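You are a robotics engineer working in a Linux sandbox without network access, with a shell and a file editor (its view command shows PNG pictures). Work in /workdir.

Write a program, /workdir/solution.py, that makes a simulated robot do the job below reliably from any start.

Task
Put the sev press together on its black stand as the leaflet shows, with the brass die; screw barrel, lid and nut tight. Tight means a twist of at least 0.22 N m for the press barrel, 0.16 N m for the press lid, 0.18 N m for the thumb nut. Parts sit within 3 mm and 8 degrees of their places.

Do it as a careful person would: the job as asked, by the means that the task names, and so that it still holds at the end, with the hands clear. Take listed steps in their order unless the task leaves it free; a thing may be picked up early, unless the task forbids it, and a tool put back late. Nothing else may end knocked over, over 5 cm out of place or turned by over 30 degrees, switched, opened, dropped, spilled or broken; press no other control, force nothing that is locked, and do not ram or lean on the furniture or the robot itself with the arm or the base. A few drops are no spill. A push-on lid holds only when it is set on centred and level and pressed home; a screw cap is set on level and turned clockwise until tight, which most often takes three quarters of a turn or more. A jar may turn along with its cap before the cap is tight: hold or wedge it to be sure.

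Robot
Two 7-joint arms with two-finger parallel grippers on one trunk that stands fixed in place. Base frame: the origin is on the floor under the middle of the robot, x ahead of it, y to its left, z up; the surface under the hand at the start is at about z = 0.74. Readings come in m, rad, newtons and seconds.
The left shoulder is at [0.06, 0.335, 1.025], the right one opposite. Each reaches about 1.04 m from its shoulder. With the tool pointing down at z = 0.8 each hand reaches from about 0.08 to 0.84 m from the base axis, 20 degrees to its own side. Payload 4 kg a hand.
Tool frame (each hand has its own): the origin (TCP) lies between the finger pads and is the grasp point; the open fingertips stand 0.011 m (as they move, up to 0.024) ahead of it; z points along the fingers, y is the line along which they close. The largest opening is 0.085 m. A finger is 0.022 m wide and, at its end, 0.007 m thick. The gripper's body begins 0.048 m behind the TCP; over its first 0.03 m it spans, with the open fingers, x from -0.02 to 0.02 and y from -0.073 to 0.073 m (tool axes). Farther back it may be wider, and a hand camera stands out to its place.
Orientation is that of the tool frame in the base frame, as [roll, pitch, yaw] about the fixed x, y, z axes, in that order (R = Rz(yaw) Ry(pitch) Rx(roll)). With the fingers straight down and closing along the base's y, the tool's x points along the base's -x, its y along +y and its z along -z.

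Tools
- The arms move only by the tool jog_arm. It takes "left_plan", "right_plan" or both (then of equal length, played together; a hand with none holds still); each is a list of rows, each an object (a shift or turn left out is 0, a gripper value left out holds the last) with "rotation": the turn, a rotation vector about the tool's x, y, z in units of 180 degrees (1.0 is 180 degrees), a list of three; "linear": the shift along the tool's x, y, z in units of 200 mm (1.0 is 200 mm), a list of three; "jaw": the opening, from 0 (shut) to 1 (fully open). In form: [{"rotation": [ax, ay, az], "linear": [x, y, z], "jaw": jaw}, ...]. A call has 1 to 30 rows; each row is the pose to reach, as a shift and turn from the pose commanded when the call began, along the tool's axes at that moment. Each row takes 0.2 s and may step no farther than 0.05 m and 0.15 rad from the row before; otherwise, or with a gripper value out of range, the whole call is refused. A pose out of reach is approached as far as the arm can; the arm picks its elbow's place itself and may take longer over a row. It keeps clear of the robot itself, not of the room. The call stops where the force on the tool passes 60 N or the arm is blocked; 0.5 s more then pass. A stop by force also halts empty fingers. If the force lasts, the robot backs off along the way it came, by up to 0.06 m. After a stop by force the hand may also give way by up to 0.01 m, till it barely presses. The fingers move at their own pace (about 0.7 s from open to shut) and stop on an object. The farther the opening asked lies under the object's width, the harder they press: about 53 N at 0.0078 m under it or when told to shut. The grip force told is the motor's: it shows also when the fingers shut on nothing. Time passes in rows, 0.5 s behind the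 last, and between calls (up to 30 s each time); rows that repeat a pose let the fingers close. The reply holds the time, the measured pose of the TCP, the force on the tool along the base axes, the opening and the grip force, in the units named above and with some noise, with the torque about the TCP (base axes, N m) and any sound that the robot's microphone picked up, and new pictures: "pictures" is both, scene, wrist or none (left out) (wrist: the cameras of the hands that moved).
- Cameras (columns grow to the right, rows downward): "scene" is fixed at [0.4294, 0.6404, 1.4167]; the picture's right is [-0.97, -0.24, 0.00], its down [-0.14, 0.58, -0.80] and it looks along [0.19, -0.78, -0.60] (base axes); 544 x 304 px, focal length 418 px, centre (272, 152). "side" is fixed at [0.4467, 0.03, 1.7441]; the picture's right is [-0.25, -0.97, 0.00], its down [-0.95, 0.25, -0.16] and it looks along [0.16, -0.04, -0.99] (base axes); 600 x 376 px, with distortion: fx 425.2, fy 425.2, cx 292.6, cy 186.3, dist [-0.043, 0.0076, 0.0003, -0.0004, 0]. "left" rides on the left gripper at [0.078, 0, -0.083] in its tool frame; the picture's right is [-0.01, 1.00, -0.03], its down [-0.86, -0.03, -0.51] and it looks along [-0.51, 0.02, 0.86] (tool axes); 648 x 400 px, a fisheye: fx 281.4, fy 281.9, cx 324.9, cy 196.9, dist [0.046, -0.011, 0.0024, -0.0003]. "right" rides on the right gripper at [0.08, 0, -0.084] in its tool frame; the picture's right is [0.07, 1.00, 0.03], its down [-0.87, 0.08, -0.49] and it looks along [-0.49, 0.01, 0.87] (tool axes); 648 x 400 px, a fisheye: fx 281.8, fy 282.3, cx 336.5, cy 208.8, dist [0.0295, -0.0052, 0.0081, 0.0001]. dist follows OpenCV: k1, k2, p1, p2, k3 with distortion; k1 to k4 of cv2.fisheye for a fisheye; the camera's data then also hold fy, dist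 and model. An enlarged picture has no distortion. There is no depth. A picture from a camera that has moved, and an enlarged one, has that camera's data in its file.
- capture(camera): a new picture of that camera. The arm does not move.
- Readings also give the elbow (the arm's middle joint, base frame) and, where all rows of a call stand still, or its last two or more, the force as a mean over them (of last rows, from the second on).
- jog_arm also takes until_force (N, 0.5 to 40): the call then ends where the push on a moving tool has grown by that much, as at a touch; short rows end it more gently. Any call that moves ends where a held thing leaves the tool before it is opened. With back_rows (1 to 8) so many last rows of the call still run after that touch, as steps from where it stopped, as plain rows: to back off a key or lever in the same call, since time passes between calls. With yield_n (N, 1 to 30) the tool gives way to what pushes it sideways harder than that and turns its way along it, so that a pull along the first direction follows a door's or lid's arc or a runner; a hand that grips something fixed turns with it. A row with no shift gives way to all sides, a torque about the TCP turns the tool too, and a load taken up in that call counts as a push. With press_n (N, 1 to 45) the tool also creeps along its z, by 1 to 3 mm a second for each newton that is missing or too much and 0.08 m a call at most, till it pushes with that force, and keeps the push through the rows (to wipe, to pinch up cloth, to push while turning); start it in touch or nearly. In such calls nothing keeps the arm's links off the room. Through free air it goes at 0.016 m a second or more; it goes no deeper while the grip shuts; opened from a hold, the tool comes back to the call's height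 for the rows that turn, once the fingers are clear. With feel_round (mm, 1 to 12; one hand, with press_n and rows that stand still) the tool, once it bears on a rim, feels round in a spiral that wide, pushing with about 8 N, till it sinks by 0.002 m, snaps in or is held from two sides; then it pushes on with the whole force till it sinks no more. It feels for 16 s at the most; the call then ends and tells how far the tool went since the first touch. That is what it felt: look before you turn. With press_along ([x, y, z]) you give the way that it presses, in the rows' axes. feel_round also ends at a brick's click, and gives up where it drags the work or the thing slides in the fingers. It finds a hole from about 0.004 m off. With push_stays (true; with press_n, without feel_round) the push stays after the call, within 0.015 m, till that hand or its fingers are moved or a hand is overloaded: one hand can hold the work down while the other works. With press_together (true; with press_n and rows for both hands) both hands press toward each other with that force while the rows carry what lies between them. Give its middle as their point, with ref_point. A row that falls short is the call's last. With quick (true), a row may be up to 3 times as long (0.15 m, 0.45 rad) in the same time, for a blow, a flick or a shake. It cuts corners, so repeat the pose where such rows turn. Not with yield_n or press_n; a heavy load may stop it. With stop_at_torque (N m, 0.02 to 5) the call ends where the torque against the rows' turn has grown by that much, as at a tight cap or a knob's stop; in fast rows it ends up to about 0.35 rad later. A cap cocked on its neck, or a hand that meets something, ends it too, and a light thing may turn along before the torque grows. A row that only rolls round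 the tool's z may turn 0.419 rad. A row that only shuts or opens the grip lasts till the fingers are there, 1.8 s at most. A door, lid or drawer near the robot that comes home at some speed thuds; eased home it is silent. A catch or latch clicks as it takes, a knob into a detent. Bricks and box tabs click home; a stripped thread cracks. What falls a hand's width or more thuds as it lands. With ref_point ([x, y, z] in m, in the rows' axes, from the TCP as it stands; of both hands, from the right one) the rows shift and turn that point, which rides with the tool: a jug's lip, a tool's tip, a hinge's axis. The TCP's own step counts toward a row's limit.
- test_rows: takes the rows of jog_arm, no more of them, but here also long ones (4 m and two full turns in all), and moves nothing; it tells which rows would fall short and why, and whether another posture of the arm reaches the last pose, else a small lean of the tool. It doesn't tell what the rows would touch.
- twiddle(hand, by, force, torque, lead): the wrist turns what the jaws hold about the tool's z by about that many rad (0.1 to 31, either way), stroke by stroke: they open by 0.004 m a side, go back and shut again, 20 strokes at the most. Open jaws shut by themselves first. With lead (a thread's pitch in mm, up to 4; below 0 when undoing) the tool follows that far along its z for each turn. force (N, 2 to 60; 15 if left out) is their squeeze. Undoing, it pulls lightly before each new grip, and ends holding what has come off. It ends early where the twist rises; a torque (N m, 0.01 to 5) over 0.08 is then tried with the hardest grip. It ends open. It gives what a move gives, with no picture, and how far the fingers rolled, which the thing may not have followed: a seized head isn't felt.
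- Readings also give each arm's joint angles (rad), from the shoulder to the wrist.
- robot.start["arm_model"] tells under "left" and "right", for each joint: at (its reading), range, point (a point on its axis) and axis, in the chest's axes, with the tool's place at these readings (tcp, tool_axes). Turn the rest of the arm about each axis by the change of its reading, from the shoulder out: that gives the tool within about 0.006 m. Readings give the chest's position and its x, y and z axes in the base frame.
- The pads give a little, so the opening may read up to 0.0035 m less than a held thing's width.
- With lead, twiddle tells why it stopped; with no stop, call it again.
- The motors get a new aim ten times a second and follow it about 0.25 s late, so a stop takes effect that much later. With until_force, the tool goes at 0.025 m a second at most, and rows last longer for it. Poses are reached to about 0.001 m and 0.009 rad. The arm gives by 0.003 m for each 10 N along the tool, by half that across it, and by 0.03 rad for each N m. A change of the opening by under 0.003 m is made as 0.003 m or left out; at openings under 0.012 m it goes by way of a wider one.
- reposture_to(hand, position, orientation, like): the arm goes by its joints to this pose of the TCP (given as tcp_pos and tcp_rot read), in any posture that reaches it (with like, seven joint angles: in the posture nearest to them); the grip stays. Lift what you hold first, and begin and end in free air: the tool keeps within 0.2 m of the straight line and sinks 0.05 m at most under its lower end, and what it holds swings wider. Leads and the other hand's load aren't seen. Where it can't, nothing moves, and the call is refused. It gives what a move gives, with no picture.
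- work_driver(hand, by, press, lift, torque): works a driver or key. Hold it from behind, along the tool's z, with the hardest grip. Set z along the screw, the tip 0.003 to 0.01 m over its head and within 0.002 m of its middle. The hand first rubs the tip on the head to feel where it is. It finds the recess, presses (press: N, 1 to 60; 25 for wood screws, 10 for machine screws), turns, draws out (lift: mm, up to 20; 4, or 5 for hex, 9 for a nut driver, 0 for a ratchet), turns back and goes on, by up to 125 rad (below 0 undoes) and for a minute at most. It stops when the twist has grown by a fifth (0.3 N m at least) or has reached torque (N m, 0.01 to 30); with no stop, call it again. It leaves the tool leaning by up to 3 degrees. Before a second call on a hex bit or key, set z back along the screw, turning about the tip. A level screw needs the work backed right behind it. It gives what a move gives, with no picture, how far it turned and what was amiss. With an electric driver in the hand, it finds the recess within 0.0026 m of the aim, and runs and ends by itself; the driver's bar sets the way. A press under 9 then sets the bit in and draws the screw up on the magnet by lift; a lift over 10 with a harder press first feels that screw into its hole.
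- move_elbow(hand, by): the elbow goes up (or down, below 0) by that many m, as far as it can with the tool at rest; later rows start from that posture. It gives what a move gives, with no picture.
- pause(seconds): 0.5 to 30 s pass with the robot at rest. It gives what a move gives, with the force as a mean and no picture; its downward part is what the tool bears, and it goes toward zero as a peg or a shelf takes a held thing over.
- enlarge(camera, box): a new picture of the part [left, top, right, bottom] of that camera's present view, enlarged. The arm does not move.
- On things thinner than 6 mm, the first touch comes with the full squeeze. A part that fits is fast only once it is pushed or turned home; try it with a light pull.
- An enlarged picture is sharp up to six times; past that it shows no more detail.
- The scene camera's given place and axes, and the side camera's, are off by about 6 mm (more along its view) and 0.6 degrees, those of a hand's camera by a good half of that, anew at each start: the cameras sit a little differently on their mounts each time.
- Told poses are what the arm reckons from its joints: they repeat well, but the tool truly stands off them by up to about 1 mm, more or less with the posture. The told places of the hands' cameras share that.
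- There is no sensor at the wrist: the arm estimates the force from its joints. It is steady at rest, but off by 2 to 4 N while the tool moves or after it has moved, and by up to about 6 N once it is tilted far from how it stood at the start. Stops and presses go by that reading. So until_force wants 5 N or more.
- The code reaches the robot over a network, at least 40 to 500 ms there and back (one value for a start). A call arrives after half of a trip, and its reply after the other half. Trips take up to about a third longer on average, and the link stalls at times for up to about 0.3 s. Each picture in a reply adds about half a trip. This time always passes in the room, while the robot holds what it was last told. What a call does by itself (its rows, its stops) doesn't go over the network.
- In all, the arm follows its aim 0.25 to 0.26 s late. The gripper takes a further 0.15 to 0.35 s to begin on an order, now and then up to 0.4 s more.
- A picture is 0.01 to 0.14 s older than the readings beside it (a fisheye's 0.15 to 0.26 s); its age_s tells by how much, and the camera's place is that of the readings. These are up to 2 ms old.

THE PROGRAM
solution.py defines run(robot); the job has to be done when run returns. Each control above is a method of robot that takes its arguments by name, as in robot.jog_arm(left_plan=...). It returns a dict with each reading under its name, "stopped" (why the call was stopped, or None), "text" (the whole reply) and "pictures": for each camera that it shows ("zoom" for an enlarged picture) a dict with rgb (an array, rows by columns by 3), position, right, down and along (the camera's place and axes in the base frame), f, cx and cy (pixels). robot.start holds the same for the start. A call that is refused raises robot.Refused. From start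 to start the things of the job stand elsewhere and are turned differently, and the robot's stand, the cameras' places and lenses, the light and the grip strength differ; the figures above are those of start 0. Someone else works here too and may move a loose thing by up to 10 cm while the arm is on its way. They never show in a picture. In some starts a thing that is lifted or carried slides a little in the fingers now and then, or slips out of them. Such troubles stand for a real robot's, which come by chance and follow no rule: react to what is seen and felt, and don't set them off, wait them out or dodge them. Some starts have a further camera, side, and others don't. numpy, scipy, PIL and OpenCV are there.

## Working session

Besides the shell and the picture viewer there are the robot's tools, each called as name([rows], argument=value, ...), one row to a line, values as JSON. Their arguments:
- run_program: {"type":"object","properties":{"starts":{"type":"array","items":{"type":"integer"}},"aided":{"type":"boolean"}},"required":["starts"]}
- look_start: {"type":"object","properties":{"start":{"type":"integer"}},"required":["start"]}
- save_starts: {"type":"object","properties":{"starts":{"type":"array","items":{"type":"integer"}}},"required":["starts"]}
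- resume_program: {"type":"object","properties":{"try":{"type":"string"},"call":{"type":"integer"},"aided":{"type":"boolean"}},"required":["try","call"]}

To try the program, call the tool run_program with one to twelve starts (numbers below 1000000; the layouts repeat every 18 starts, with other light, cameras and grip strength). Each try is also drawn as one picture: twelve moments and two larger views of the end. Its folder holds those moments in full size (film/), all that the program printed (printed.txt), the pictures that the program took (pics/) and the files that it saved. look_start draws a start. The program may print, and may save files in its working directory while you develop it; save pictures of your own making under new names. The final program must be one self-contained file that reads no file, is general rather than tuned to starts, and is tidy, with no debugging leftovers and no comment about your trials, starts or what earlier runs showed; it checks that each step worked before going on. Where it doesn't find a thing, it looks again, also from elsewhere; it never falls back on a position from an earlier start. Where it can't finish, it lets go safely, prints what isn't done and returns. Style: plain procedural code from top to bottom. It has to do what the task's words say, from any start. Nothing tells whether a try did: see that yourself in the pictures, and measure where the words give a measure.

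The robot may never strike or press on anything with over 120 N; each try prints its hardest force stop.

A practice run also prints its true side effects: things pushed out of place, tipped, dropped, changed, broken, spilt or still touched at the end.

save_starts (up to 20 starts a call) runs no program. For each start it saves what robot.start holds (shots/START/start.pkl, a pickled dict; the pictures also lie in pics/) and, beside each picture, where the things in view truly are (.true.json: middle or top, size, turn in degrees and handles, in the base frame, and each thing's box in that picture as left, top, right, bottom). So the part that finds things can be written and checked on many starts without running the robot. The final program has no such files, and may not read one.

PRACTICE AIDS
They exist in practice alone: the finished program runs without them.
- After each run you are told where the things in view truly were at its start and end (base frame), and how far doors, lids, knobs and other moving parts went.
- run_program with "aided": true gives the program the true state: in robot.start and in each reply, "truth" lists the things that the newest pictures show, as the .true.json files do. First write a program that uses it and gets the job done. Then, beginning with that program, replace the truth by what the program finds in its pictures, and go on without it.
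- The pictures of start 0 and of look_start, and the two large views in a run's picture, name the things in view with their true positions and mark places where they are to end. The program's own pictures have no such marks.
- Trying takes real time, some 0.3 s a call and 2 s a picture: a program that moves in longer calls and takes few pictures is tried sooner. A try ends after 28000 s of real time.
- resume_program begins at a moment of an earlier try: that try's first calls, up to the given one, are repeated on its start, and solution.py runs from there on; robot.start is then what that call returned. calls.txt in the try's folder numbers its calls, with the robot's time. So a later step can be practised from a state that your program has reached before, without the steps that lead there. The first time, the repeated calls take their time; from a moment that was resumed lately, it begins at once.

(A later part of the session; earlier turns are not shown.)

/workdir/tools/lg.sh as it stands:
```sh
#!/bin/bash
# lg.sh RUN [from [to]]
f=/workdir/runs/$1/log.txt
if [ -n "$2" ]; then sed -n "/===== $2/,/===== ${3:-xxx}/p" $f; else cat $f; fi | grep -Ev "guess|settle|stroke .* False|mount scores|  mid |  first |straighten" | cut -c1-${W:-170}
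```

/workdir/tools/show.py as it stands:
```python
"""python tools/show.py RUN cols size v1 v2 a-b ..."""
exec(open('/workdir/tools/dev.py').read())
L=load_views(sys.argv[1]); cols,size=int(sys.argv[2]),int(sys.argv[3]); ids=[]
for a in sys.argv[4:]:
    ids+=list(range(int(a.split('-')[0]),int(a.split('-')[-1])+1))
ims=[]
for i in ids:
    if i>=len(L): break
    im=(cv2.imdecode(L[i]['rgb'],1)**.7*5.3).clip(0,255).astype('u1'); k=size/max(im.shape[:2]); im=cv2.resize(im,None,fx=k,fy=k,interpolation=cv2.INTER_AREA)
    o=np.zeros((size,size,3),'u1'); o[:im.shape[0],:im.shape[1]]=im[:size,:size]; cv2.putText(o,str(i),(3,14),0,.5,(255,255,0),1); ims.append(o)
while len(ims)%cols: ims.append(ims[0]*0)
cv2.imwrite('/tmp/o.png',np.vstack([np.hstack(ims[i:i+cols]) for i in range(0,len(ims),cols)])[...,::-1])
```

run_program(starts=[1,2,3,5,12,14], aided=true)

```text
start 1: the program ran to its end; ended at 1665 s after 964 calls; force stops 0; side effects: none; picture: runs/032_start1/film.png
truly, at the start (base frame, m): fine sev die middle [0.758, -0.184, 0.745], turned 122.0 degrees; sealing ring middle [0.497, 0.084, 0.744], turned 13.0 degrees; press plunger middle [0.673, -0.12, 0.818], turned 163.0 degrees; rubber buffer middle [0.569, 0.005, 0.747], turned 135.0 degrees; press handle middle [0.505, -0.278, 0.749], turned 168.0 degrees; steel washer middle [0.463, -0.015, 0.755], turned 128.0 degrees; press barrel middle [0.717, 0.239, 0.768], turned -176.0 degrees; press lid middle [0.57, 0.147, 0.749], turned -175.0 degrees; thumb nut middle [0.789, 0.003, 0.746], turned -177.0 degrees; washer rest middle [0.468, -0.012, 0.747], turned -49.0 degrees; star die middle [0.543, 0.256, 0.745], turned -106.0 degrees; ribbon die middle [0.568, 0.324, 0.745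], turned -49.0 degrees; wide spacer middle [0.535, 0.418, 0.752], turned -95.0 degrees
truly, at the end (base frame, m): fine sev die middle [0.667, 0.059, 0.824], turned 157.0 degrees; sealing ring middle [0.667, 0.06, 0.826], turned -15.0 degrees; press plunger middle [0.666, 0.06, 0.908], turned -100.0 degrees; rubber buffer middle [0.667, 0.06, 0.942], turned 121.0 degrees; press handle middle [0.666, 0.06, 0.964], turned -90.0 degrees; steel washer middle [0.666, 0.06, 0.973], turned 62.0 degrees; press barrel middle [0.667, 0.06, 0.87], turned -72.0 degrees; press lid middle [0.667, 0.06, 0.926], turned 12.0 degrees; thumb nut middle [0.666, 0.06, 0.98], turned 112.0 degrees; wide spacer middle [0.535, 0.418, 0.752], turned -95.0 degrees; ribbon die middle [0.568, 0.324, 0.745], turned -49.0 degrees; star die middle [0.543, 0.256, 0.745], turned -106.0 degrees; narrow spacer middle [0.619, 0.447, 0.746], turned -45.0 degrees; washer rest middle [0.468, -0.012, 0.747], turned -49.0 degrees; end collar middle [0.576, 0.567, 0.744], turned -50.0 degrees; narrow spacer middle [0.634, 0.537, 0.746], turned -76.0 degrees
The press is together, with barrel, lid and nut tight.

start 2: the program ran to its end; ended at 2072 s after 1041 calls; force stops 0; side effects: none; picture: runs/032_start2/film.png
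truly, at the start (base frame, m): fine sev die middle [0.74, -0.181, 0.737], turned 146.0 degrees; sealing ring middle [0.698, 0.182, 0.736], turned -151.0 degrees; press plunger middle [0.551, -0.311, 0.81], turned 2.0 degrees; rubber buffer middle [0.434, -0.136, 0.739], turned 80.0 degrees; press handle middle [0.665, -0.124, 0.741], turned 107.0 degrees; steel washer middle [0.735, -0.295, 0.747], turned -39.0 degrees; press barrel middle [0.799, 0.268, 0.76], turned -5.0 degrees; press lid middle [0.591, -0.117, 0.741], turned -108.0 degrees; thumb nut middle [0.517, -0.001, 0.738], turned 20.0 degrees; washer rest middle [0.735, -0.295, 0.739], turned -39.0 degrees; star die middle [0.59, 0.172, 0.737], turned -111.0 degrees; ribbon die middle [0.582, 0.311, 0.737], turned -53.0 degrees; wide spacer middle [0.588, 0.388, 0.744], turned -94.0 degrees
truly, at the end (base frame, m): fine sev die middle [0.678, 0.03, 0.816], turned 176.0 degrees; sealing ring middle [0.678, 0.03, 0.818], turned -116.0 degrees; press plunger middle [0.679, 0.03, 0.9], turned 88.0 degrees; rubber buffer middle [0.678, 0.03, 0.934], turned -162.0 degrees; press handle middle [0.679, 0.03, 0.956], turned 95.0 degrees; steel washer middle [0.682, -0.07, 0.733], turned 50.0 degrees; press barrel middle [0.678, 0.031, 0.862], turned -95.0 degrees; press lid middle [0.678, 0.031, 0.918], turned 109.0 degrees; thumb nut middle [0.517, -0.001, 0.738], turned 20.0 degrees; ribbon die middle [0.582, 0.311, 0.737], turned -53.0 degrees; wide spacer middle [0.588, 0.388, 0.744], turned -94.0 degrees; star die middle [0.59, 0.172, 0.737], turned -111.0 degrees; narrow spacer middle [0.601, 0.49, 0.738], turned -92.0 degrees; narrow spacer middle [0.649, 0.441, 0.738], turned -117.0 degrees; end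 collar middle [0.549, 0.525, 0.736], turned -115.0 degrees; end collar middle [0.513, 0.583, 0.736], turned -131.0 degrees
a part has slipped out of the fingers; trying again
a part has slipped out of the fingers; trying again
a part has slipped out of the fingers; trying again
the buffer is no longer where it was; trying again
a part has slipped out of the fingers; trying again
the fingers did not close on the washer; trying again
the washer does not show in the fingers; trying again
Not done: washer, nut (there is no way to take the washer).

start 3: the program ran to its end; ended at 3221 s after 1883 calls; force stops 0; side effects: none; picture: runs/032_start3/film.png
truly, at the start (base frame, m): fine sev die middle [0.457, -0.198, 0.744], turned -30.0 degrees; sealing ring middle [0.482, 0.077, 0.743], turned -146.0 degrees; press plunger middle [0.522, -0.288, 0.817], turned 155.0 degrees; rubber buffer middle [0.656, -0.326, 0.746], turned -65.0 degrees; press handle middle [0.656, -0.168, 0.748], turned -90.0 degrees; steel washer middle [0.662, 0.323, 0.754], turned -56.0 degrees; press barrel middle [0.696, 0.165, 0.768], turned 129.0 degrees; press lid middle [0.497, -0.095, 0.748], turned -123.0 degrees; thumb nut middle [0.468, 0.153, 0.745], turned 156.0 degrees; star die middle [0.525, 0.206, 0.744], turned -148.0 degrees; ribbon die middle [0.511, 0.288, 0.744], turned -77.0 degrees; wide spacer middle [0.537, 0.4, 0.751], turned -151.0 degrees; washer rest middle [0.662, 0.323, 0.746], turned -56.0 degrees; narrow spacer middle [0.634, 0.417, 0.745], turned -81.0 degrees; end collar middle [0.552, 0.489, 0.743], turned -82.0 degrees; knurled nut middle [0.747, 0.382, 0.744], turned -58.0 degrees
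truly, at the end (base frame, m): fine sev die middle [0.667, 0.004, 0.823], turned 8.0 degrees; sealing ring middle [0.667, 0.005, 0.825], turned -76.0 degrees; press plunger middle [0.668, 0.005, 0.907], turned 167.0 degrees; rubber buffer middle [0.667, 0.005, 0.942], turned -44.0 degrees; press handle middle [0.668, 0.005, 0.963], turned -92.0 degrees; steel washer middle [0.668, 0.004, 0.972], turned -175.0 degrees; press barrel middle [0.667, 0.005, 0.869], turned -87.0 degrees; press lid middle [0.667, 0.005, 0.926], turned 120.0 degrees; thumb nut middle [0.668, 0.005, 0.979], turned -24.0 degrees; ribbon die middle [0.511, 0.288, 0.744], turned -77.0 degrees; star die middle [0.525, 0.206, 0.744], turned -148.0 degrees; wide spacer middle [0.537, 0.4, 0.751], turned -151.0 degrees; washer rest middle [0.662, 0.323, 0.746], turned -56.0 degrees; narrow spacer middle [0.634, 0.417, 0.745], turned -81.0 degrees; end collar middle [0.552, 0.489, 0.743], turned -82.0 degrees; narrow spacer middle [0.641, 0.47, 0.745], turned -97.0 degrees
a part has slipped out of the fingers; trying again
the nut did not come tight; trying again
the nut did not come tight; trying again
the nut did not come tight; trying again
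the nut did not come tight; trying again
the nut did not come tight; trying again
The press is together, with barrel, lid and nut tight.

start 5: the program ran to its end; ended at 2865 s after 1309 calls; force stops 0; side effects: pressed on wall left with the arm or base; picture: runs/032_start5/film.png
truly, at the start (base frame, m): fine sev die middle [0.535, -0.074, 0.74], turned -6.0 degrees; sealing ring middle [0.588, -0.157, 0.739], turned -49.0 degrees; press plunger middle [0.622, -0.305, 0.813], turned -59.0 degrees; rubber buffer middle [0.738, 0.12, 0.742], turned -45.0 degrees; press handle middle [0.707, -0.269, 0.744], turned -58.0 degrees; steel washer middle [0.728, 0.198, 0.75], turned -68.0 degrees; press barrel middle [0.636, 0.111, 0.767], turned 115.0 degrees; press lid middle [0.551, -0.255, 0.744], turned -163.0 degrees; thumb nut middle [0.551, 0.077, 0.741], turned 59.0 degrees; star die middle [0.566, 0.193, 0.74], turned -38.0 degrees; ribbon die middle [0.55, 0.293, 0.74], turned -112.0 degrees; wide spacer middle [0.535, 0.407, 0.747], turned -102.0 degrees; washer rest middle [0.731, 0.197, 0.742], turned -67.0 degrees
truly, at the end (base frame, m): fine sev die middle [0.694, -0.008, 0.819], turned 4.0 degrees; sealing ring middle [0.693, -0.008, 0.821], turned 21.0 degrees; press plunger middle [0.694, -0.008, 0.903], turned -95.0 degrees; rubber buffer middle [0.694, -0.008, 0.937], turned -21.0 degrees; press handle middle [0.694, -0.008, 0.959], turned 92.0 degrees; steel washer middle [0.693, -0.008, 0.969], turned -120.0 degrees; press barrel middle [0.694, -0.008, 0.865], turned 38.0 degrees; press lid middle [0.694, -0.008, 0.921], turned 40.0 degrees; thumb nut middle [0.694, -0.008, 0.983], turned 173.0 degrees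; ribbon die middle [0.55, 0.293, 0.74], turned -112.0 degrees; wide spacer middle [0.535, 0.407, 0.747], turned -102.0 degrees; star die middle [0.566, 0.193, 0.74], turned -38.0 degrees; end collar middle [0.634, 0.42, 0.739], turned -88.0 degrees; narrow spacer middle [0.678, 0.381, 0.741], turned -32.0 degrees; washer rest middle [0.731, 0.197, 0.742], turned -67.0 degrees; narrow spacer middle [0.679, 0.464, 0.741], turned -102.0 degrees
the plunger is no longer where it was; trying again
the right arm was stopped on its way: stopped in row 14 (right hand): the arm was blocked (upper arm on something outside); the commanded pose is now the measured one; trying again
a part has slipped out of the fingers; trying again
a part has slipped out of the fingers; trying again
a part has slipped out of the fingers; trying again
the nut did not stay on the press; trying again
the right arm was stopped on its way: stopped in row 5 (right hand): the arm was blocked (upper arm on something outside); the commanded pose is now the measured one; trying again
a part has slipped out of the fingers; trying again
the nut did not stay on the press; trying again
the right arm was stopped on its way: stopped in row 5 (right hand): the arm was blocked (upper arm on something outside); the commanded pose is now the measured one; trying again
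Not done: nut (the nut is nowhere to be seen).

start 12: the program ran to its end; ended at 1520 s after 811 calls; force stops 0; side effects: none; picture: runs/032_start12/film.png
truly, at the start (base frame, m): fine sev die middle [0.717, 0.271, 0.744], turned 98.0 degrees; sealing ring middle [0.631, 0.378, 0.742], turned 163.0 degrees; press plunger middle [0.615, -0.027, 0.816], turned 165.0 degrees; rubber buffer middle [0.524, 0.19, 0.745], turned 99.0 degrees; press handle middle [0.471, 0.028, 0.747], turned 171.0 degrees; steel washer middle [0.39, 0.174, 0.753], turned -83.0 degrees; press barrel middle [0.741, 0.094, 0.767], turned 83.0 degrees; press lid middle [0.442, -0.031, 0.747], turned -105.0 degrees; thumb nut middle [0.769, -0.052, 0.744], turned 45.0 degrees; washer rest middle [0.39, 0.174, 0.745], turned -83.0 degrees; star die middle [0.487, 0.296, 0.744], turned -103.0 degrees
truly, at the end (base frame, m): fine sev die middle [0.646, 0.111, 0.823], turned 83.0 degrees; sealing ring middle [0.647, 0.111, 0.824], turned 149.0 degrees; press plunger middle [0.646, 0.112, 0.906], turned -104.0 degrees; rubber buffer middle [0.646, 0.111, 0.941], turned 94.0 degrees; press handle middle [0.646, 0.112, 0.962], turned -95.0 degrees; steel washer middle [0.646, 0.111, 0.972], turned -54.0 degrees; press barrel middle [0.646, 0.112, 0.868], turned -109.0 degrees; press lid middle [0.646, 0.112, 0.925], turned 17.0 degrees; thumb nut middle [0.646, 0.112, 0.979], turned 25.0 degrees; star die middle [0.487, 0.296, 0.744], turned -103.0 degrees; ribbon die middle [0.569, 0.443, 0.744], turned -107.0 degrees; wide spacer middle [0.519, 0.554, 0.75], turned -146.0 degrees; narrow spacer middle [0.615, 0.513, 0.744], turned -59.0 degrees; end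 collar middle [0.512, 0.612, 0.742], turned -122.0 degrees; washer rest middle [0.39, 0.174, 0.745], turned -83.0 degrees; narrow spacer middle [0.621, 0.579, 0.744], turned -87.0 degrees
a part has slipped out of the fingers; trying again
a part has slipped out of the fingers; trying again
The press is together, with barrel, lid and nut tight.

start 14: the program ran to its end; ended at 1754 s after 811 calls; force stops 0; side effects: none; picture: runs/032_start14/film.png
truly, at the start (base frame, m): fine sev die middle [0.662, 0.099, 0.74], turned -148.0 degrees; sealing ring middle [0.741, -0.191, 0.738], turned -67.0 degrees; press plunger middle [0.564, -0.359, 0.812], turned 56.0 degrees; rubber buffer middle [0.62, -0.164, 0.741], turned 56.0 degrees; press handle middle [0.524, -0.151, 0.743], turned 127.0 degrees; steel washer middle [0.464, 0.068, 0.749], turned -117.0 degrees; press barrel middle [0.894, 0.173, 0.763], turned 91.0 degrees; press lid middle [0.64, -0.272, 0.743], turned -9.0 degrees; thumb nut middle [0.739, -0.081, 0.74], turned -10.0 degrees; washer rest middle [0.464, 0.068, 0.741], turned -118.0 degrees; star die middle [0.55, 0.145, 0.74], turned -78.0 degrees; ribbon die middle [0.563, 0.277, 0.74], turned -109.0 degrees; wide spacer middle [0.605, 0.337, 0.746], turned -81.0 degrees
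truly, at the end (base frame, m): fine sev die middle [0.665, -0.047, 0.819], turned -158.0 degrees; sealing ring middle [0.664, -0.047, 0.82], turned -77.0 degrees; press plunger middle [0.663, -0.047, 0.902], turned 168.0 degrees; rubber buffer middle [0.664, -0.048, 0.937], turned 64.0 degrees; press handle middle [0.663, -0.047, 0.958], turned -92.0 degrees; steel washer middle [0.664, -0.047, 0.968], turned -68.0 degrees; press barrel middle [0.664, -0.047, 0.864], turned 40.0 degrees; press lid middle [0.664, -0.047, 0.921], turned -172.0 degrees; thumb nut middle [0.663, -0.047, 0.975], turned -123.0 degrees; ribbon die middle [0.563, 0.277, 0.74], turned -109.0 degrees; star die middle [0.55, 0.145, 0.74], turned -78.0 degrees; wide spacer middle [0.605, 0.337, 0.746], turned -81.0 degrees; washer rest middle [0.464, 0.068, 0.741], turned -118.0 degrees; end collar middle [0.593, 0.426, 0.738], turned -71.0 degrees; narrow spacer middle [0.638, 0.388, 0.74], turned -95.0 degrees; end collar middle [0.547, 0.496, 0.738], turned -143.0 degrees
a part has slipped out of the fingers; trying again
the die is no longer where it was; trying again
The press is together, with barrel, lid and nut tight.
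```

```bash
cd /workdir && cp -r src /tmp/src_032; W=140 tools/lg.sh 032_start2 washer | head -70; tail -qn1 runs/032_*/log.txt
```

```text
c678 v245 t1293 ===== washer real 1566 cpu 249
c686 v254 t1322    true washer [0.735, -0.295, 0.747] 0 -39
c688 v255 t1325 rest 0.8884
c688 v255 t1325 inspect washer [0.9699 0.5564] 0 [0.735 -0.2953 0.7473] 0.8815
c688 v255 t1325 plan washer True right 0.3061 [0.7321 -0.2986 0.7671 0.8589 0.4 0] [0.6744 0.0282 1.029 0.5327 0.4 0] 0.0254
c693 v256 t1331 last look washer 0.9043 [-0.7089 0.6244 0.0724]
c702 v257 t1342    >> ['heard: thud', 'stopped in row 19 (right hand): the held thing left the tool; the commanded pose is now the measured 
c702 v257 t1342 TROUBLE a part has slipped out of the fingers
c707 v257 t1354 ===== washer real 1616 cpu 256
c709 v258 t1358    true washer [0.68, -0.071, 0.733] 0 51
c711 v259 t1360 on press washer 0.3423 [0.1 -0.77 235.3] 0.0071 -0
c722 v269 t1388 inspect washer [0.1909 0.2127] 0 [0.5762 0.169 0.7332] -0
c722 v269 t1388 leaning 0.4524 1.46 [0.575 0.1745 0.7479]
c726 v271 t1399 inspect washer [0.1902 0.1962] 0 [0.5846 0.1591 0.7331] -0
c726 v271 t1399 leaning 0.3386 1.201 [0.5805 0.1644 0.7448]
c737 v275 t1425 inspect washer [0.3487 0.6218] 0 [0.6417 -0.03 0.7416] -0.0001
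c737 v275 t1425 leaning 0.7157 1.419 [0.643 -0.0432 0.7536]
c737 v275 t1425 snatch washer left 1.663 [0.6364 -0.0429 0.7686 -0.0419 0.6 0] 0.0056 0.042
c743 v275 t1441   at [-0.063 0.1963 0.1356] False
c744 v275 t1442   gap 0 47.1
c746 v275 t1446 set down washer [0.4534 0.1059 0.7916 0.3013 0.34 1]
c752 v275 t1457    >> ['left hand out of reach, approached as far as the arm can: row 4 (row 4: the arm would meet the other arm; shor']
c753 v275 t1458    >> ['left hand out of reach, approached as far as the arm can: row 1 (row 1: the arm would meet the other arm; shor']
c764 v285 t1484 inspect washer [0.1931 0.1991] 0 [0.577 0.169 0.7333] -0
c764 v285 t1484 leaning 0.5066 1.452 [0.5748 0.1764 0.7461]
c768 v287 t1494 rest 0.2228
c768 v287 t1494 inspect washer [0.1909 0.1887] 0 [0.5869 0.1645 0.7473] 2.892
c768 v287 t1494 leaning 0.3321 1.202 [0.5804 0.1641 0.7453]
c779 v291 t1521 inspect washer [0.5466 0.6316] 0 [0.6418 -0.0309 0.7412] -0
c779 v291 t1521 leaning 0.6945 1.433 [0.6418 -0.0428 0.7535]
c779 v291 t1521 snatch washer right 2.098 [0.6385 -0.0484 0.7681 1.027 0.6 0] 0.0196 0.04
c783 v291 t1532   at [-0.2784 0.7572 0.5557] False
c784 v291 t1533   gap 0.0043 0
c786 v291 t1538 set down washer [0.48 -0.15 0.78 -1.55 -0.8 0]
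c803 v301 t1577 inspect washer [0.188 0.2023] 0 [0.5778 0.167 0.7337] -0
c803 v301 t1577 leaning 0.4969 1.447 [0.5746 0.1774 0.745]
c807 v303 t1588 inspect washer [0.1894 0.201] 0 [0.5764 0.1699 0.7335] 0
c807 v303 t1588 leaning 0.4347 1.436 [0.5732 0.174 0.7474]
c811 v305 t1596 rest 0.197
c811 v305 t1596 inspect washer [0.2919 0.2713] 0 [0.8303 0.1116 0.7469] 1.641
c811 v305 t1596 leaning 0.5593 1.144 [0.8207 0.1207 0.7441]
c821 v309 t1617 inspect washer [0.3694 0.6386] 0 [0.6417 -0.0299 0.7403] 0.0001
c821 v309 t1617 leaning 0.6226 0.0924 [0.6409 -0.0308 0.7443]
c832 v313 t1639 inspect washer [0.2767 0.4953] 0 [0.716 0.0913 0.7423] 0.0001
c832 v313 t1639 leaning 0.5832 1.203 [0.7236 0.0927 0.7511]
c842 v317 t1653 inspect washer [0.1408 0.1511] 0 [0.6702 0.0857 0.8039] -0.0003
c842 v317 t1653 leaning 0.3832 1.383 [0.665 0.0831 0.8174]
c850 v321 t1664 rest 0.2752
c850 v321 t1664 inspect washer [0.1782 0.1712] 0 [0.664 0.019 0.9438] 1.399
c850 v321 t1664 leaning 0 0.98 [0.6738 0.0255 0.9406]
c858 v325 t1675 rest 0.2743
c858 v325 t1675 inspect washer [0.15 0.1313] 0 [0.6965 0.0163 0.9795] 1.662
c858 v325 t1675 leaning 0.4774 1.137 [0.7091 0.0294 0.9789]
c870 v335 t1714 inspect washer [0.1893 0.2117] 0 [0.5771 0.1686 0.7333] -0
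c870 v335 t1714 leaning 0.4443 1.411 [0.5735 0.1745 0.7487]
c875 v337 t1724 inspect washer [0.5135 0.9109] 0 [0.6803 -0.0709 0.7333] 0
c875 v337 t1724 plan washer True left 10.65 [0.6767 -0.0735 0.7583 0.6225 0.4 0] [0.6747 0.0324 1.034 -0.4558 0.4001 0] 0.002
c883 v339 t1734 on press handle 0.8111 [0.29 -0.9 216.2] 0.0205 0.0907
c886 v340 t1747 last look washer 0.7136 [0.3094 0.0065 0.0055]
c892 v340 t1755 TROUBLE the fingers did not close on the washer
c897 v340 t1770 ===== washer real 1959 cpu 336
c900 v341 t1777    true washer [0.682, -0.07, 0.733] 0 51
c902 v342 t1779 on press washer 0.2732 [0.04 -0.84 232.8] 0.0127 -0
c912 v352 t1803 inspect washer [0.1876 0.2116] 0 [0.577 0.1685 0.7335] -0
c912 v352 t1803 leaning 0.4417 1.419 [0.5737 0.1736 0.7469]
c916 v354 t1813 rest 0.1195
c916 v354 t1813 inspect washer [0.1954 0.1942] 0 [0.578 0.1756 0.7472] 1.686
c916 v354 t1813 leaning 0.4256 1.417 [0.5739 0.1735 0.748]
c921 v356 t1824 inspect washer [0.5268 0.6194] 0 [0.6406 -0.0305 0.7421] 0.0001
c921 v356 t1824 leaning 0.8124 1.466 [0.6435 -0.0432 0.7515]
c964 v190 t1664 end real 3305 cpu 197
c811 v229 t1520 end real 2569 cpu 219
c811 v221 t1754 end real 2704 cpu 244
c1041 v399 t2071 end real 2211 cpu 389
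c1882 v219 t3221 end real 8522 cpu 224
c1309 v529 t2864 end real 2852 cpu 565
```

```bash
cd /workdir && W=175 tools/lg.sh 032_start3 nut | head -75
```

```text
c560 v184 t1082 ===== nut real 1346 cpu 199
c568 v193 t1102    true nut [0.468, 0.153, 0.745] 0 156
c570 v194 t1104 inspect nut [0.8244 0.2442] 0 [0.468 0.1517 0.7452] -0
c570 v194 t1104 plan nut True right 0.6603 [0.466 0.1479 0.7677 1.068 0.4 0] [0.6627 0.0022 1.044 0.5056 0.3999 0] 0.0302
c576 v195 t1114 last look nut 0.7157 [-0.3716 0.7143 -0.0258]
c584 v197 t1125    true nut [0.643, -0.039, 1.022] 0 124
c584 v197 t1125 aim stud 0.8372 [-0.3824 0.7411 -0.0065]
c587 v199 t1127    true nut [0.667, 0.005, 1.022] 0 124
c587 v199 t1127 load nut 0.6438 0.6591 0.028 18.4
c587 v199 t1127   raw change [0.2891 0.0302 -0.249] 0.0041
c587 v199 t1127   change [0.0372 0.044 0.0568] 0.0041
c592 v199 t1134 down nut 0 0.2418 True [-1.4, 0.6, 0.6]
c596 v200 t1139    true nut [0.667, 0.005, 0.987] 0 124
c598 v201 t1141 on press nut 0.6871 [0.61 0.9 240.7] 0.0137 0.0001
c608 v201 t1162 stroke [-1.52 1.71 0.11 0.65]
c611 v202 t1167    true nut [0.667, 0.005, 0.987] 0 125
c611 v202 t1167 last look nut 0.6545 [-0.0304 -0.0802 -0.0849]
c667 v202 t1300 stroke 19.95 True [-1.9, 1.1, 0.3] 0.0272
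c677 v202 t1310 twists [0 -0.0136 -0.0047 -0.0697 -0.0627 -0.0549 -0.011 -0.0052] 23.3
c677 v202 t1310    nut [('nut', 69.0, 0.983), ('plu', 170.0, 0.907), ('han', -91.0, 0.963)] [('nut', 62.0, 0.983), ('plu', 168.0, 0.907), ('han', -92.0, 0.963)] other -0.0309
c702 v202 t1373 stroke 30.02 True [-1.7, 0.6, 0.5] 0.0276
c712 v202 t1382 twists [0 0.0223 0.0297 -0.0225 -0.0876 -0.0127 -0.0416 -0.0046] 23.3
c712 v202 t1382    nut [('nut', -145.0, 0.981), ('plu', 172.0, 0.907), ('han', -92.0, 0.963)] [('nut', -152.0, 0.981), ('plu', 169.0, 0.907), ('han', -92.0, 0.963)] other -0.0
c747 v202 t1458 twists [0 0.1428 0.157 0.1571 0.1382 0.1711 0.1064 0.142] 23.7
c747 v202 t1458    nut [('nut', 70.0, 0.98), ('plu', 168.0, 0.907), ('han', -92.0, 0.963)] [('nut', 69.0, 0.98), ('plu', 167.0, 0.907), ('han', -92.0, 0.963)] other -0.2104
c758 v202 t1474 twists [0 0.0543 0.0361 0.0041 0.0645 0.0984 0.1854 0.2493] 23.7
c758 v202 t1474    nut [('nut', 47.0, 0.98), ('plu', 167.0, 0.907), ('han', -92.0, 0.963)] [('nut', 46.0, 0.98), ('plu', 167.0, 0.907), ('han', -92.0, 0.963)] other -0.2437
c769 v202 t1490 twists [0 0.0427 0.0013 0.0058 -0.0167 -0.0032 0.0531 0.1168] 23.7
c769 v202 t1490    nut [('nut', 45.0, 0.98), ('plu', 167.0, 0.907), ('han', -92.0, 0.963)] [('nut', 45.0, 0.98), ('plu', 167.0, 0.907), ('han', -92.0, 0.963)] other -0.1003
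c780 v202 t1505 twists [0 0.1195 0.093 0.0363 -0.0558 -0.094 0.011 0.0373] 23.6
c780 v202 t1505    nut [('nut', 45.0, 0.98), ('plu', 167.0, 0.907), ('han', -92.0, 0.963)] [('nut', 45.0, 0.98), ('plu', 167.0, 0.907), ('han', -92.0, 0.963)] other -0.1422
c791 v202 t1522 twists [0 0.0784 0.0761 0.0656 0.0193 0.1009 0.1506 0.1986] 23.9
c791 v202 t1522    nut [('nut', 44.0, 0.98), ('plu', 167.0, 0.907), ('han', -92.0, 0.963)] [('nut', 44.0, 0.98), ('plu', 167.0, 0.907), ('han', -92.0, 0.963)] other -0.112
c802 v202 t1538 twists [0 0.0843 0.0819 0.0135 0.0279 0.032 0.0713 0.0266] 23.5
c802 v202 t1538    nut [('nut', 43.0, 0.98), ('plu', 167.0, 0.907), ('han', -92.0, 0.963)] [('nut', 43.0, 0.98), ('plu', 167.0, 0.907), ('han', -92.0, 0.963)] other 0.0032
c813 v202 t1554 twists [0 0.1424 0.1754 0.1647 0.1293 0.1096 0.1546 0.1958] 23.9
c813 v202 t1554    nut [('nut', 43.0, 0.98), ('plu', 167.0, 0.907), ('han', -92.0, 0.963)] [('nut', 42.0, 0.98), ('plu', 167.0, 0.907), ('han', -92.0, 0.963)] other -0.0349
c824 v202 t1570 twists [0 0.1045 0.0544 0.1024 0.0903 0.1062 0.1382 0.1325] 23.7
c824 v202 t1570    nut [('nut', 42.0, 0.98), ('plu', 167.0, 0.907), ('han', -92.0, 0.963)] [('nut', 42.0, 0.98), ('plu', 167.0, 0.907), ('han', -92.0, 0.963)] other -0.0758
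c835 v202 t1585 twists [0 0.2294 0.193 0.0792 0.1538 0.1907 0.179 0.1363] 23.7
c835 v202 t1585    nut [('nut', 41.0, 0.98), ('plu', 167.0, 0.907), ('han', -92.0, 0.963)] [('nut', 41.0, 0.98), ('plu', 167.0, 0.907), ('han', -92.0, 0.963)] other 0.0028
c846 v202 t1601 twists [0 0.171 0.1758 0.2011 0.1146 0.1541 0.2141 0.1384] 23.6
c846 v202 t1601    nut [('nut', 41.0, 0.98), ('plu', 168.0, 0.907), ('han', -92.0, 0.963)] [('nut', 40.0, 0.98), ('plu', 167.0, 0.907), ('han', -92.0, 0.963)] other -0.1185
c857 v202 t1617 twists [0 0.1211 0.2005 0.1731 0.1848 0.1289 0.1323 0.1304] 24
c857 v202 t1617    nut [('nut', 40.0, 0.98), ('plu', 167.0, 0.907), ('han', -92.0, 0.963)] [('nut', 39.0, 0.98), ('plu', 167.0, 0.907), ('han', -92.0, 0.963)] other -0.0676
c868 v202 t1632 twists [0 0.1604 0.079 -0.0027 0.0377 0.0104 0.0012 -0.0278] 23.7
c868 v202 t1632    nut [('nut', 39.0, 0.98), ('plu', 167.0, 0.907), ('han', -92.0, 0.963)] [('nut', 39.0, 0.98), ('plu', 167.0, 0.907), ('han', -92.0, 0.963)] other -0.1247
c869 v202 t1635 stroke 59.72 True [0.7, 3.0, -0.5] 0.0276
c879 v202 t1646 twists [0 0.1538 0.1726 0.2145 0.1147 0.1141 0.1517 0.2561] 23.3
c879 v202 t1646    nut [('nut', 38.0, 0.98), ('plu', 167.0, 0.907), ('han', -92.0, 0.963)] [('nut', 37.0, 0.98), ('plu', 166.0, 0.907), ('han', -93.0, 0.963)] other -0.1623
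c890 v202 t1661 twists [0 0.1781 0.1865 0.1074 0.1402 0.0985 0.1561 0.0884] 24
c890 v202 t1661    nut [('nut', 37.0, 0.98), ('plu', 166.0, 0.907), ('han', -93.0, 0.963)] [('nut', 36.0, 0.98), ('plu', 166.0, 0.907), ('han', -93.0, 0.963)] other -0.1882
c892 v202 t1667 TROUBLE the nut did not come tight
c898 v202 t1688 ===== nut real 3367 cpu 208
c901 v203 t1695    true nut [0.666, 0.005, 0.98] 0 36
c903 v204 t1697 on press nut 0.6808 [-1.58 0.18 236] 0.0286 0
c913 v204 t1717 stroke [-1.53 -0.1 -1.7 0.65]
c917 v205 t1724    true nut [0.667, 0.005, 0.98] 0 39
c917 v205 t1724 last look nut 0.6794 [1.58 0.02 -0.05]
c929 v205 t1748 stroke 2.277 True [-0.1, 1.7, 2.0] 0.0276
c938 v205 t1757 twists [0 0.1508 0.2333 0.2596 0.2914 0.3262 0.3879] 24
c938 v205 t1757    nut [('nut', 37.0, 0.98), ('plu', 168.0, 0.907), ('han', -92.0, 0.963)] [('nut', 35.0, 0.98), ('plu', 167.0, 0.907), ('han', -93.0, 0.963)] other -0.3648
c948 v205 t1766 twists [0 0.0098 0.0884 0.1797 0.181 0.2354 0.2576 0.3408] 23.9
c948 v205 t1766    nut [('nut', 36.0, 0.98), ('plu', 167.0, 0.907), ('han', -92.0, 0.963)] [('nut', 35.0, 0.98), ('plu', 166.0, 0.907), ('han', -93.0, 0.963)] other -0.269
c953 v205 t1781 stroke 5.194 True [0.5, 2.1, 2.2] 0.0276
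c963 v205 t1792 twists [0 0.0119 0.0089 0.0626 0.1568 0.1741 0.2025 0.2798] 23.5
c963 v205 t1792    nut [('nut', 34.0, 0.98), ('plu', 167.0, 0.907), ('han', -93.0, 0.963)] [('nut', 33.0, 0.98), ('plu', 166.0, 0.907), ('han', -93.0, 0.963)] other -0.3027
c968 v205 t1805 stroke 7.53 True [-0.2, 1.2, 2.3] 0.0276
c978 v205 t1815 twists [0 0.0681 0.0179 -0.0395 -0.029 0.0331 0.1099 0.1736] 23.7
c978 v205 t1815    nut [('nut', 33.0, 0.98), ('plu', 166.0, 0.907), ('han', -93.0, 0.963)] [('nut', 32.0, 0.98), ('plu', 166.0, 0.907), ('han', -93.0, 0.963)] other -0.2289
c989 v205 t1830 twists [0 0.1058 0.0845 0.0495 0.0696 0.0568 0.1324 0.2057] 24
c989 v205 t1830    nut [('nut', 32.0, 0.98), ('plu', 166.0, 0.907), ('han', -93.0, 0.963)] [('nut', 31.0, 0.98), ('plu', 166.0, 0.907), ('han', -94.0, 0.963)] other -0.1328
c1000 v205 t1846 twists [0 0.1345 0.108 0.055 0.0756 0.0197 0.0525 0.1016] 23.6
c1000 v205 t1846    nut [('nut', 31.0, 0.98), ('plu', 166.0, 0.907), ('han', -93.0, 0.963)] [('nut', 31.0, 0.98), ('plu', 166.0, 0.907), ('han', -93.0, 0.963)] other -0.0685
c1001 v205 t1847 stroke 10.97 True [0.7, 0.7, 2.2] 0.0276
```

```bash
cd /workdir && grep -n "blocked" -B7 runs/032_start5/log.txt | grep -v "TROUBLE the right" | cut -c1-170 | head -40; grep "on press nut\|load nut\|inspect nut.* 0.07\|down nut" runs/032_start5/log.txt | cut -c1-150 | head -20; grep -h ELBOW runs/032*/log.txt
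```

```text
108-c286 v109 t684 inspect plunger [0.0744 0.6133] 1.69 [0.534 -0.3575 0.7474] -2.497
109-c286 v109 t684 plan plunger False right 2.947 [0.51 -0.38 0.76 -2.5 -0.5 0] [0.5 -0.13 0.85 2.07 1.1 0] 0.012
110-c293 v110 t697 last look plunger 0.732 [1.24 0.53 -0.37]
111-c297 v110 t702 settle 3 [0.3987 0.2005 0.4407]
112-c300 v111 t705    true plunger [0.534, -0.357, 0.747] 97 -56
113-c300 v111 t705   first 0.6793 [2.11 -0.08 -2.21] -0.0128 0.012 39.6
114-c301 v111 t705 set down plunger [0.5 -0.13 0.87 2.07 1.1 0]
115:c304 v111 t717    >> ['the right upper arm leant on something, up to 196 N', 'stopped in row 14 (right hand): the arm was blocked (upper arm on something outside); th
116-c304 v111 t717    ELBOW 0.5537 [0.2601, -0.565, 1.311]
118-c305 v111 t717 set down plunger [0.5 -0.13 0.87 2.07 1.1 0]
119:c307 v111 t719    >> ['the right upper arm leant on something, up to 56 N', 'stopped in row 3 (right hand): the arm was blocked (upper arm on something outside); the 
120-c308 v111 t721    >> ['the right upper arm leant on something, up to 38 N']
121-c309 v111 t724    >> ['the right upper arm leant on something, up to 39 N']
122-c309 v111 t724 straighten left 1.2 [0.0801, 0.367, 1.4441]
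123-c310 v111 t725    >> ['the right upper arm leant on something, up to 34 N']
124:c311 v111 t727    >> ['the right upper arm leant on something, up to 65 N', 'stopped in row 3 (right hand): the arm was blocked (upper arm on something outside); the 
--
328-c804 v294 t1703 leaning 0.3571 1.192 [0.6706 0.0145 0.9492]
329-c809 v296 t1714 guess nut 0 [0.6956 -0.0028 0.9749] 0.4874
330-c813 v298 t1723 inspect nut [0.4746 0.3391] 0 [0.6958 -0.0044 0.9769] -0.0001
331-c813 v298 t1723 leaning 0.488 0.0626 [0.6945 -0.0055 0.979]
332-c825 v308 t1756 guess nut 1.571 [0.6921 -0.0565 0.7572] 0.5174
333-c829 v310 t1769 inspect nut [0.1215 0.1525] 1.571 [0.6897 -0.064 0.7561] 2.133
334-c829 v310 t1769 leaning 0.5093 1.418 [0.6923 -0.0614 0.7582]
335:c831 v310 t1777    >> ['the right upper arm leant on something, up to 37 N', 'stopped in row 5 (right hand): the arm was blocked (upper arm on something outside); the
336-c831 v310 t1777    ELBOW 0.5417 [0.3411, -0.553, 1.2451]
--
429-c1092 v429 t2344 leaning 0.3217 1.599 [0.6835 -0.042 0.9447]
430-c1097 v431 t2353 guess nut 0 [0.6975 -0.0024 0.9744] 0.4355
431-c1101 v433 t2362 inspect nut [0.2977 0.3566] 1.571 [0.686 -0.0076 0.9815] 2.586
432-c1101 v433 t2362 leaning 0.4438 0.0679 [0.6962 -0.0054 0.9785]
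433-c1114 v443 t2396 guess nut 1.571 [0.6923 -0.056 0.7565] 0.41
434-c1118 v445 t2410 inspect nut [0.1338 0.1627] 0 [0.6933 -0.0638 0.7494] 0
435-c1118 v445 t2410 leaning 0.4915 1.413 [0.6897 -0.0613 0.7586]
436:c1120 v445 t2418    >> ['the right upper arm leant on something, up to 42 N', 'stopped in row 5 (right hand): the arm was blocked (upper arm on something outside); th
437-c1120 v445 t2418    ELBOW 0.5415 [0.3401, -0.5528, 1.2461]
c647 v229 t1386 inspect nut [0.8273 0.3043] 0 [0.5505 0.0772 0.7408] -0
c672 v233 t1431 on press nut 0.2796 [0.75 -0.49 235.8] 0.0281 -0.0001
c706 v249 t1500 on press nut 0.3348 [2.05 -1 235.2] 0.0074 0
c739 v266 t1557 load nut 0.498 0.4962 0.0279 36.9
c742 v266 t1564 down nut 0 0.242 True [-1.4, 1.3, 0.2]
c748 v268 t1570 on press nut 0.514 [-0.65 -0.02 241.9] 0.0113 0
c757 v270 t1593 on press nut 0.505 [-0.75 -0.07 242] 0.0126 0.0001
c839 v312 t1798 on press nut 0.5023 [-0.66 0.24 242.1] 0.0139 0
c956 v368 t2063 set down nut [0.49 -0.12 0.79 1.66 0.44 0]
c1000 v384 t2151 on press nut 0.2667 [0.7 0 234.7] 0.0189 -0.0001
c1030 v401 t2211 load nut 0.5318 0.5293 0.0275 36.6
c1033 v401 t2217 down nut 0 0.2418 True [-0.8, 0.7, 2.2]
c1039 v403 t2224 on press nut 0.4827 [0.75 0.17 242] 0.0052 0
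c1047 v405 t2243 on press nut 0.5141 [0.51 0.42 242.5] 0.0216 -0.0001
c1129 v447 t2441 on press nut 0.4619 [0.69 0.17 241.4] 0.0077 -0.0001
c304 v111 t717    ELBOW 0.5537 [0.2601, -0.565, 1.311]
c831 v310 t1777    ELBOW 0.5417 [0.3411, -0.553, 1.2451]
c1120 v445 t2418    ELBOW 0.5415 [0.3401, -0.5528, 1.2461]
c1224 v491 t2668    ELBOW 0.5217 [0.259, -0.533, 1.336]
```

```bash
cd /workdir && for r in runs/032*; do echo $r; grep -E "first|left the tool|===== " $r/log.txt | grep -v TROUBLE | grep -B2 "left the tool" | grep -v "^--" | sed -e 's/; the commanded.*//' -e 's/real.*//' | cut -c1-120; done; head -c 900 runs/032_start5/calls.txt; python tools/show.py 032_start5 4 300 267 268 269 270
```

```text
runs/032_start1
runs/032_start12
c547 v177 t993 ===== nut 
c568 v189 t1029   first 0.6983 [-0.5315 0.1112 0.8764] -0.0007 0.0273 32.8
c570 v189 t1031    >> ['stopped in row 4 (right hand): the held thing left the tool
c575 v189 t1048 ===== nut 
c605 v205 t1098   first 0.665 [-1.43 0.23 1.47] -0.0006 0.0273 31.9
c607 v205 t1100    >> ['stopped in row 5 (right hand): the held thing left the tool
runs/032_start14
c73 v41 t200   first 0.6228 [0.4387 -0.1839 -0.635] -0.005 0.0276 43.3
c76 v41 t203    >> ['stopped in row 4 (right hand): the held thing left the tool
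runs/032_start2
c308 v111 t638 ===== lid 
c329 v123 t675   first 0.9133 [0.111 -0.4723 0.9983] -0.0006 0.0583 45.6
c331 v123 t677    >> ['heard: thud', 'stopped in row 8 (right hand): the held thing left the tool
c336 v123 t687 ===== lid 
c364 v139 t741   first 0.938 [-2.66 0.4 1.45] 0.0023 0.0588 46.1
c366 v139 t742    >> ['stopped in row 4 (left hand): the held thing left the tool
c476 v163 t948 ===== buffer 
c499 v175 t993   first 0.662 [-0.7224 0.5419 0.7388] -0.0058 0.0244 6.9
c501 v175 t996    >> ['heard: thud', 'stopped in row 11 (left hand): the held thing left the tool
c506 v175 t1008 ===== buffer 
c531 v188 t1060 ===== buffer 
c562 v203 t1121    >> ['stopped in row 1 (right hand): the held thing left the tool
c678 v245 t1293 ===== washer 
c700 v257 t1338   first 0.8288 [-1.3 -0.24 1.49] -0.0004 0.024 26.7
c702 v257 t1342    >> ['heard: thud', 'stopped in row 19 (right hand): the held thing left the tool
runs/032_start3
c408 v119 t821 ===== buffer 
c429 v131 t864   first 0.6086 [-0.2081 0.1205 0.1658] -0.0047 0.0248 3.4
c431 v131 t866    >> ['stopped in row 5 (right hand): the held thing left the tool
runs/032_start5
c381 v132 t870 ===== lid 
c404 v144 t915   first 0.9151 [-0.3785 0.0245 0.0271] -0.0023 0.058 36.5
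c406 v144 t917    >> ['stopped in row 6 (left hand): the held thing left the tool
c637 v219 t1361 ===== nut 
c660 v231 t1405   first 0.6699 [-0.97 0.22 1.24] 0.0011 0.0275 35.8
c662 v231 t1407    >> ['heard: thud', 'stopped in row 6 (right hand): the held thing left the tool
c667 v231 t1422 ===== nut 
c695 v247 t1478   first 0.5666 [0.9302 -0.0294 -1.043] -0.003 0.0279 36.6
c697 v247 t1480    >> ['stopped in row 4 (right hand): the held thing left the tool
c835 v310 t1792 ===== nut 
c988 v382 t2127   first 0.5289 [0.0156 0.0059 0.1175] -0.0075 0.0279 37
c990 v382 t2130    >> ['stopped in row 6 (left hand): the held thing left the tool
1 7.8 s reposture_to
2 16.4 s reposture_to
3 18.3 s jog_arm
4 21.0 s jog_arm
5 23.4 s jog_arm
6 26.0 s jog_arm
7 30.0 s enlarge
8 30.3 s enlarge
9 32.8 s jog_arm
10 34.2 s reposture_to
11 36.1 s jog_arm
12 38.6 s move_elbow
13 40.5 s jog_arm
14 41.7 s move_elbow
15 43.7 s jog_arm
16 43.9 s enlarge
17 45.8 s jog_arm
18 47.6 s move_elbow
19 49.3 s jog_arm
20 49.5 s enlarge
21 52.2 s jog_arm
22 52.4 s enlarge
23 54.5 s jog_arm
24 54.7 s enlarge
25 56.8 s jog_arm
26 58.5 s jog_arm
27 58.8 s enlarge
28 61.4 s jog_arm
29 63.1 s jog_arm
30 63.3 s enlarge
31 69.1 s jog_arm
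32 71.4 s jog_arm
33 73.8 s jog_arm
34 74.0 s enlarge
35 76.0 s jog_arm
36 77.7 s jog_arm
37 77.9 s enlarge
38 80.5 s jog_arm
39 80.8 s enlarge
40 82.8 s jog_arm
41 83.0 s enlarge
42 85.1 s jog_arm
43 86.8 s jog_arm
44 87.1 s enlarge
45 89.1 s jog_arm
46 90.8 s jog_arm
47 91.0 s enlarge
48 97.1 s jog_arm
49 99.8 s jog_arm
50 1
```

View /tmp/o.png

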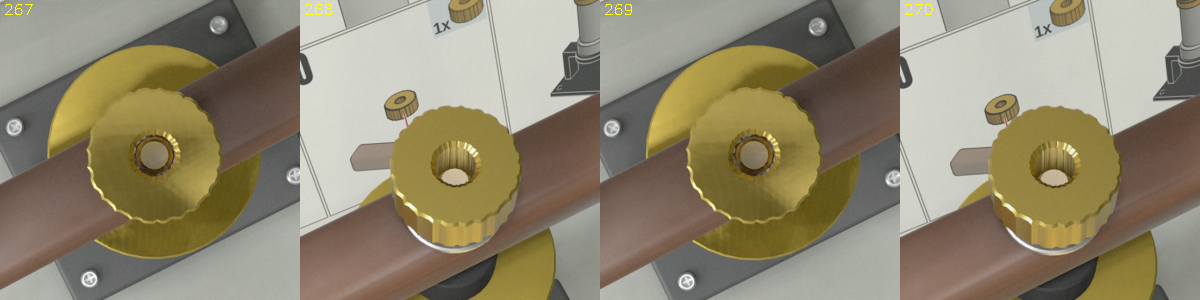

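```bash
cd /workdir && sed -n '/^c875/,$p' runs/032_start2/log.txt | grep -v "guess\|leaning\|rest \|straighten" | cut -c1-150 | grep -v "inspect washer \[0.[0-4]" | head -40; grep "guess washer" runs/032_start2/log.txt | head -8;  grep "guess washer" runs/032_start2/log.txt | grep -- " -0.0[67]"
```

```text
c875 v337 t1724 inspect washer [0.5135 0.9109] 0 [0.6803 -0.0709 0.7333] 0
c875 v337 t1724 plan washer True left 10.65 [0.6767 -0.0735 0.7583 0.6225 0.4 0] [0.6747 0.0324 1.034 -0.4558 0.4001 0] 0.002
c883 v339 t1734 on press handle 0.8111 [0.29 -0.9 216.2] 0.0205 0.0907
c886 v340 t1747 last look washer 0.7136 [0.3094 0.0065 0.0055]
c890 v340 t1752 settle 3 [-0.0871 -0.4912 -0.4438]
c892 v340 t1755 TROUBLE the fingers did not close on the washer
c897 v340 t1770 ===== washer real 1959 cpu 336
c900 v341 t1777    true washer [0.682, -0.07, 0.733] 0 51
c902 v342 t1779 on press washer 0.2732 [0.04 -0.84 232.8] 0.0127 -0
c921 v356 t1824 inspect washer [0.5268 0.6194] 0 [0.6406 -0.0305 0.7421] 0.0001
c921 v356 t1824 snatch washer left 2.414 [0.64 -0.04 0.77 -3.03 -0.2 0] 0.0045 0.006
c930 v356 t1844   at [0.5609 0.5814 -0.3705] False
c931 v356 t1845   gap 0 43.3
c933 v356 t1849 test left hand would fall short: row 16, 17, 18, 19, 20, 21 (row 16: joint 6 at its end (1 is at the shoulder); short by 0.012 m and 0
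c934 v356 t1849 test left hand would fall short: row 16, 17, 18, 19, 20, 21 (row 16: joint 6 at its end (1 is at the shoulder); short by 0.01 m and 0.
c935 v356 t1849 test left hand would fall short: row 16, 17 (row 16: joint 6 at its end (1 is at the shoulder); short by 0.004 m and 0.052 rad; anothe
c936 v356 t1849 test left hand would fall short: row 15, 16, 17, 18, 19, 29, 30 (row 15: joint 6 at its end (1 is at the shoulder); short by 0.006 m a
c937 v356 t1849 set down washer [0.4526 0.1324 0.7868 -0.0987 -0.04 -1]
c955 v366 t1891 snatch washer right 2.696 [0.74 -0.03 0.76 1.66 0.8 0] 0.0051 0.049
c960 v366 t1904   at [1.1 -1.27 2.63] False
c961 v366 t1905   gap 0 41.4
c963 v366 t1910 set down washer [0.49 -0.14 0.8 1.65 0.72 1]
c979 v376 t1949 inspect washer [0.5279 0.9165] 0 [0.6823 -0.0711 0.7323] -0
c979 v376 t1949 plan washer True right 11.69 [0.6792 -0.0743 0.7583 0.8002 0.4 0] [0.6744 0.0282 1.036 0.5327 0.4 0] 0.002
c985 v378 t1955 on press handle 0.8284 [0.4 -0.5 215.1] 0.0057 0.0939
c987 v379 t1965 last look washer 0.7536 [-1.45 0.86 0.03]
c991 v379 t1969 settle 3 [-0.4328 0.6754 -0.7438]
c994 v380 t1973    true washer [0.682, -0.07, 0.733] 0 50
c994 v380 t1973   first 0.8332 [0.6373 -0.3885 -0.08] -0.0021 0.0199 0.6
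c997 v381 t1978 aim stud 0.8457 [0.2049 -0.4836 0.0002]
c1000 v383 t1979 load washer 0.0818 0.1825 0.0196 0
c1000 v383 t1979 TROUBLE the washer does not show in the fingers
c1001 v383 t1979 set down washer [0.48 -0.14 0.78 1.65 0.4 0]
c1013 v383 t2008 ===== washer real 2152 cpu 372
c1017 v385 t2014 on press washer 0.3451 [0.37 -0.94 231.7] 0.0194 0
c1041 v399 t2071 end real 2211 cpu 389
c683 v253 t1312 guess washer 0 [0.7354 -0.2951 0.7471] 0.8057
c716 v267 t1375 guess washer 0 [0.5886 0.1727 0.7477] 0.2498
c722 v269 t1388 guess washer 0 [0.5886 0.1727 0.7477] 0.2498
c722 v269 t1388 guess washer 0 [0.5928 0.1631 0.7329] 0.2117
c726 v271 t1399 guess washer 0 [0.5926 0.1637 0.7472] 0.2035
c731 v273 t1409 guess washer 0 [0.6418 -0.0299 0.7416] 0.5596
c758 v283 t1472 guess washer 0 [0.5873 0.1715 0.748] 0.2384
c764 v285 t1484 guess washer 0 [0.5873 0.1715 0.748] 0.2384
c870 v335 t1714 guess washer 0 [0.6752 -0.0643 0.7334] 0.1676
c974 v374 t1937 guess washer 0 [0.6837 -0.0755 0.7461] 0.4523
```

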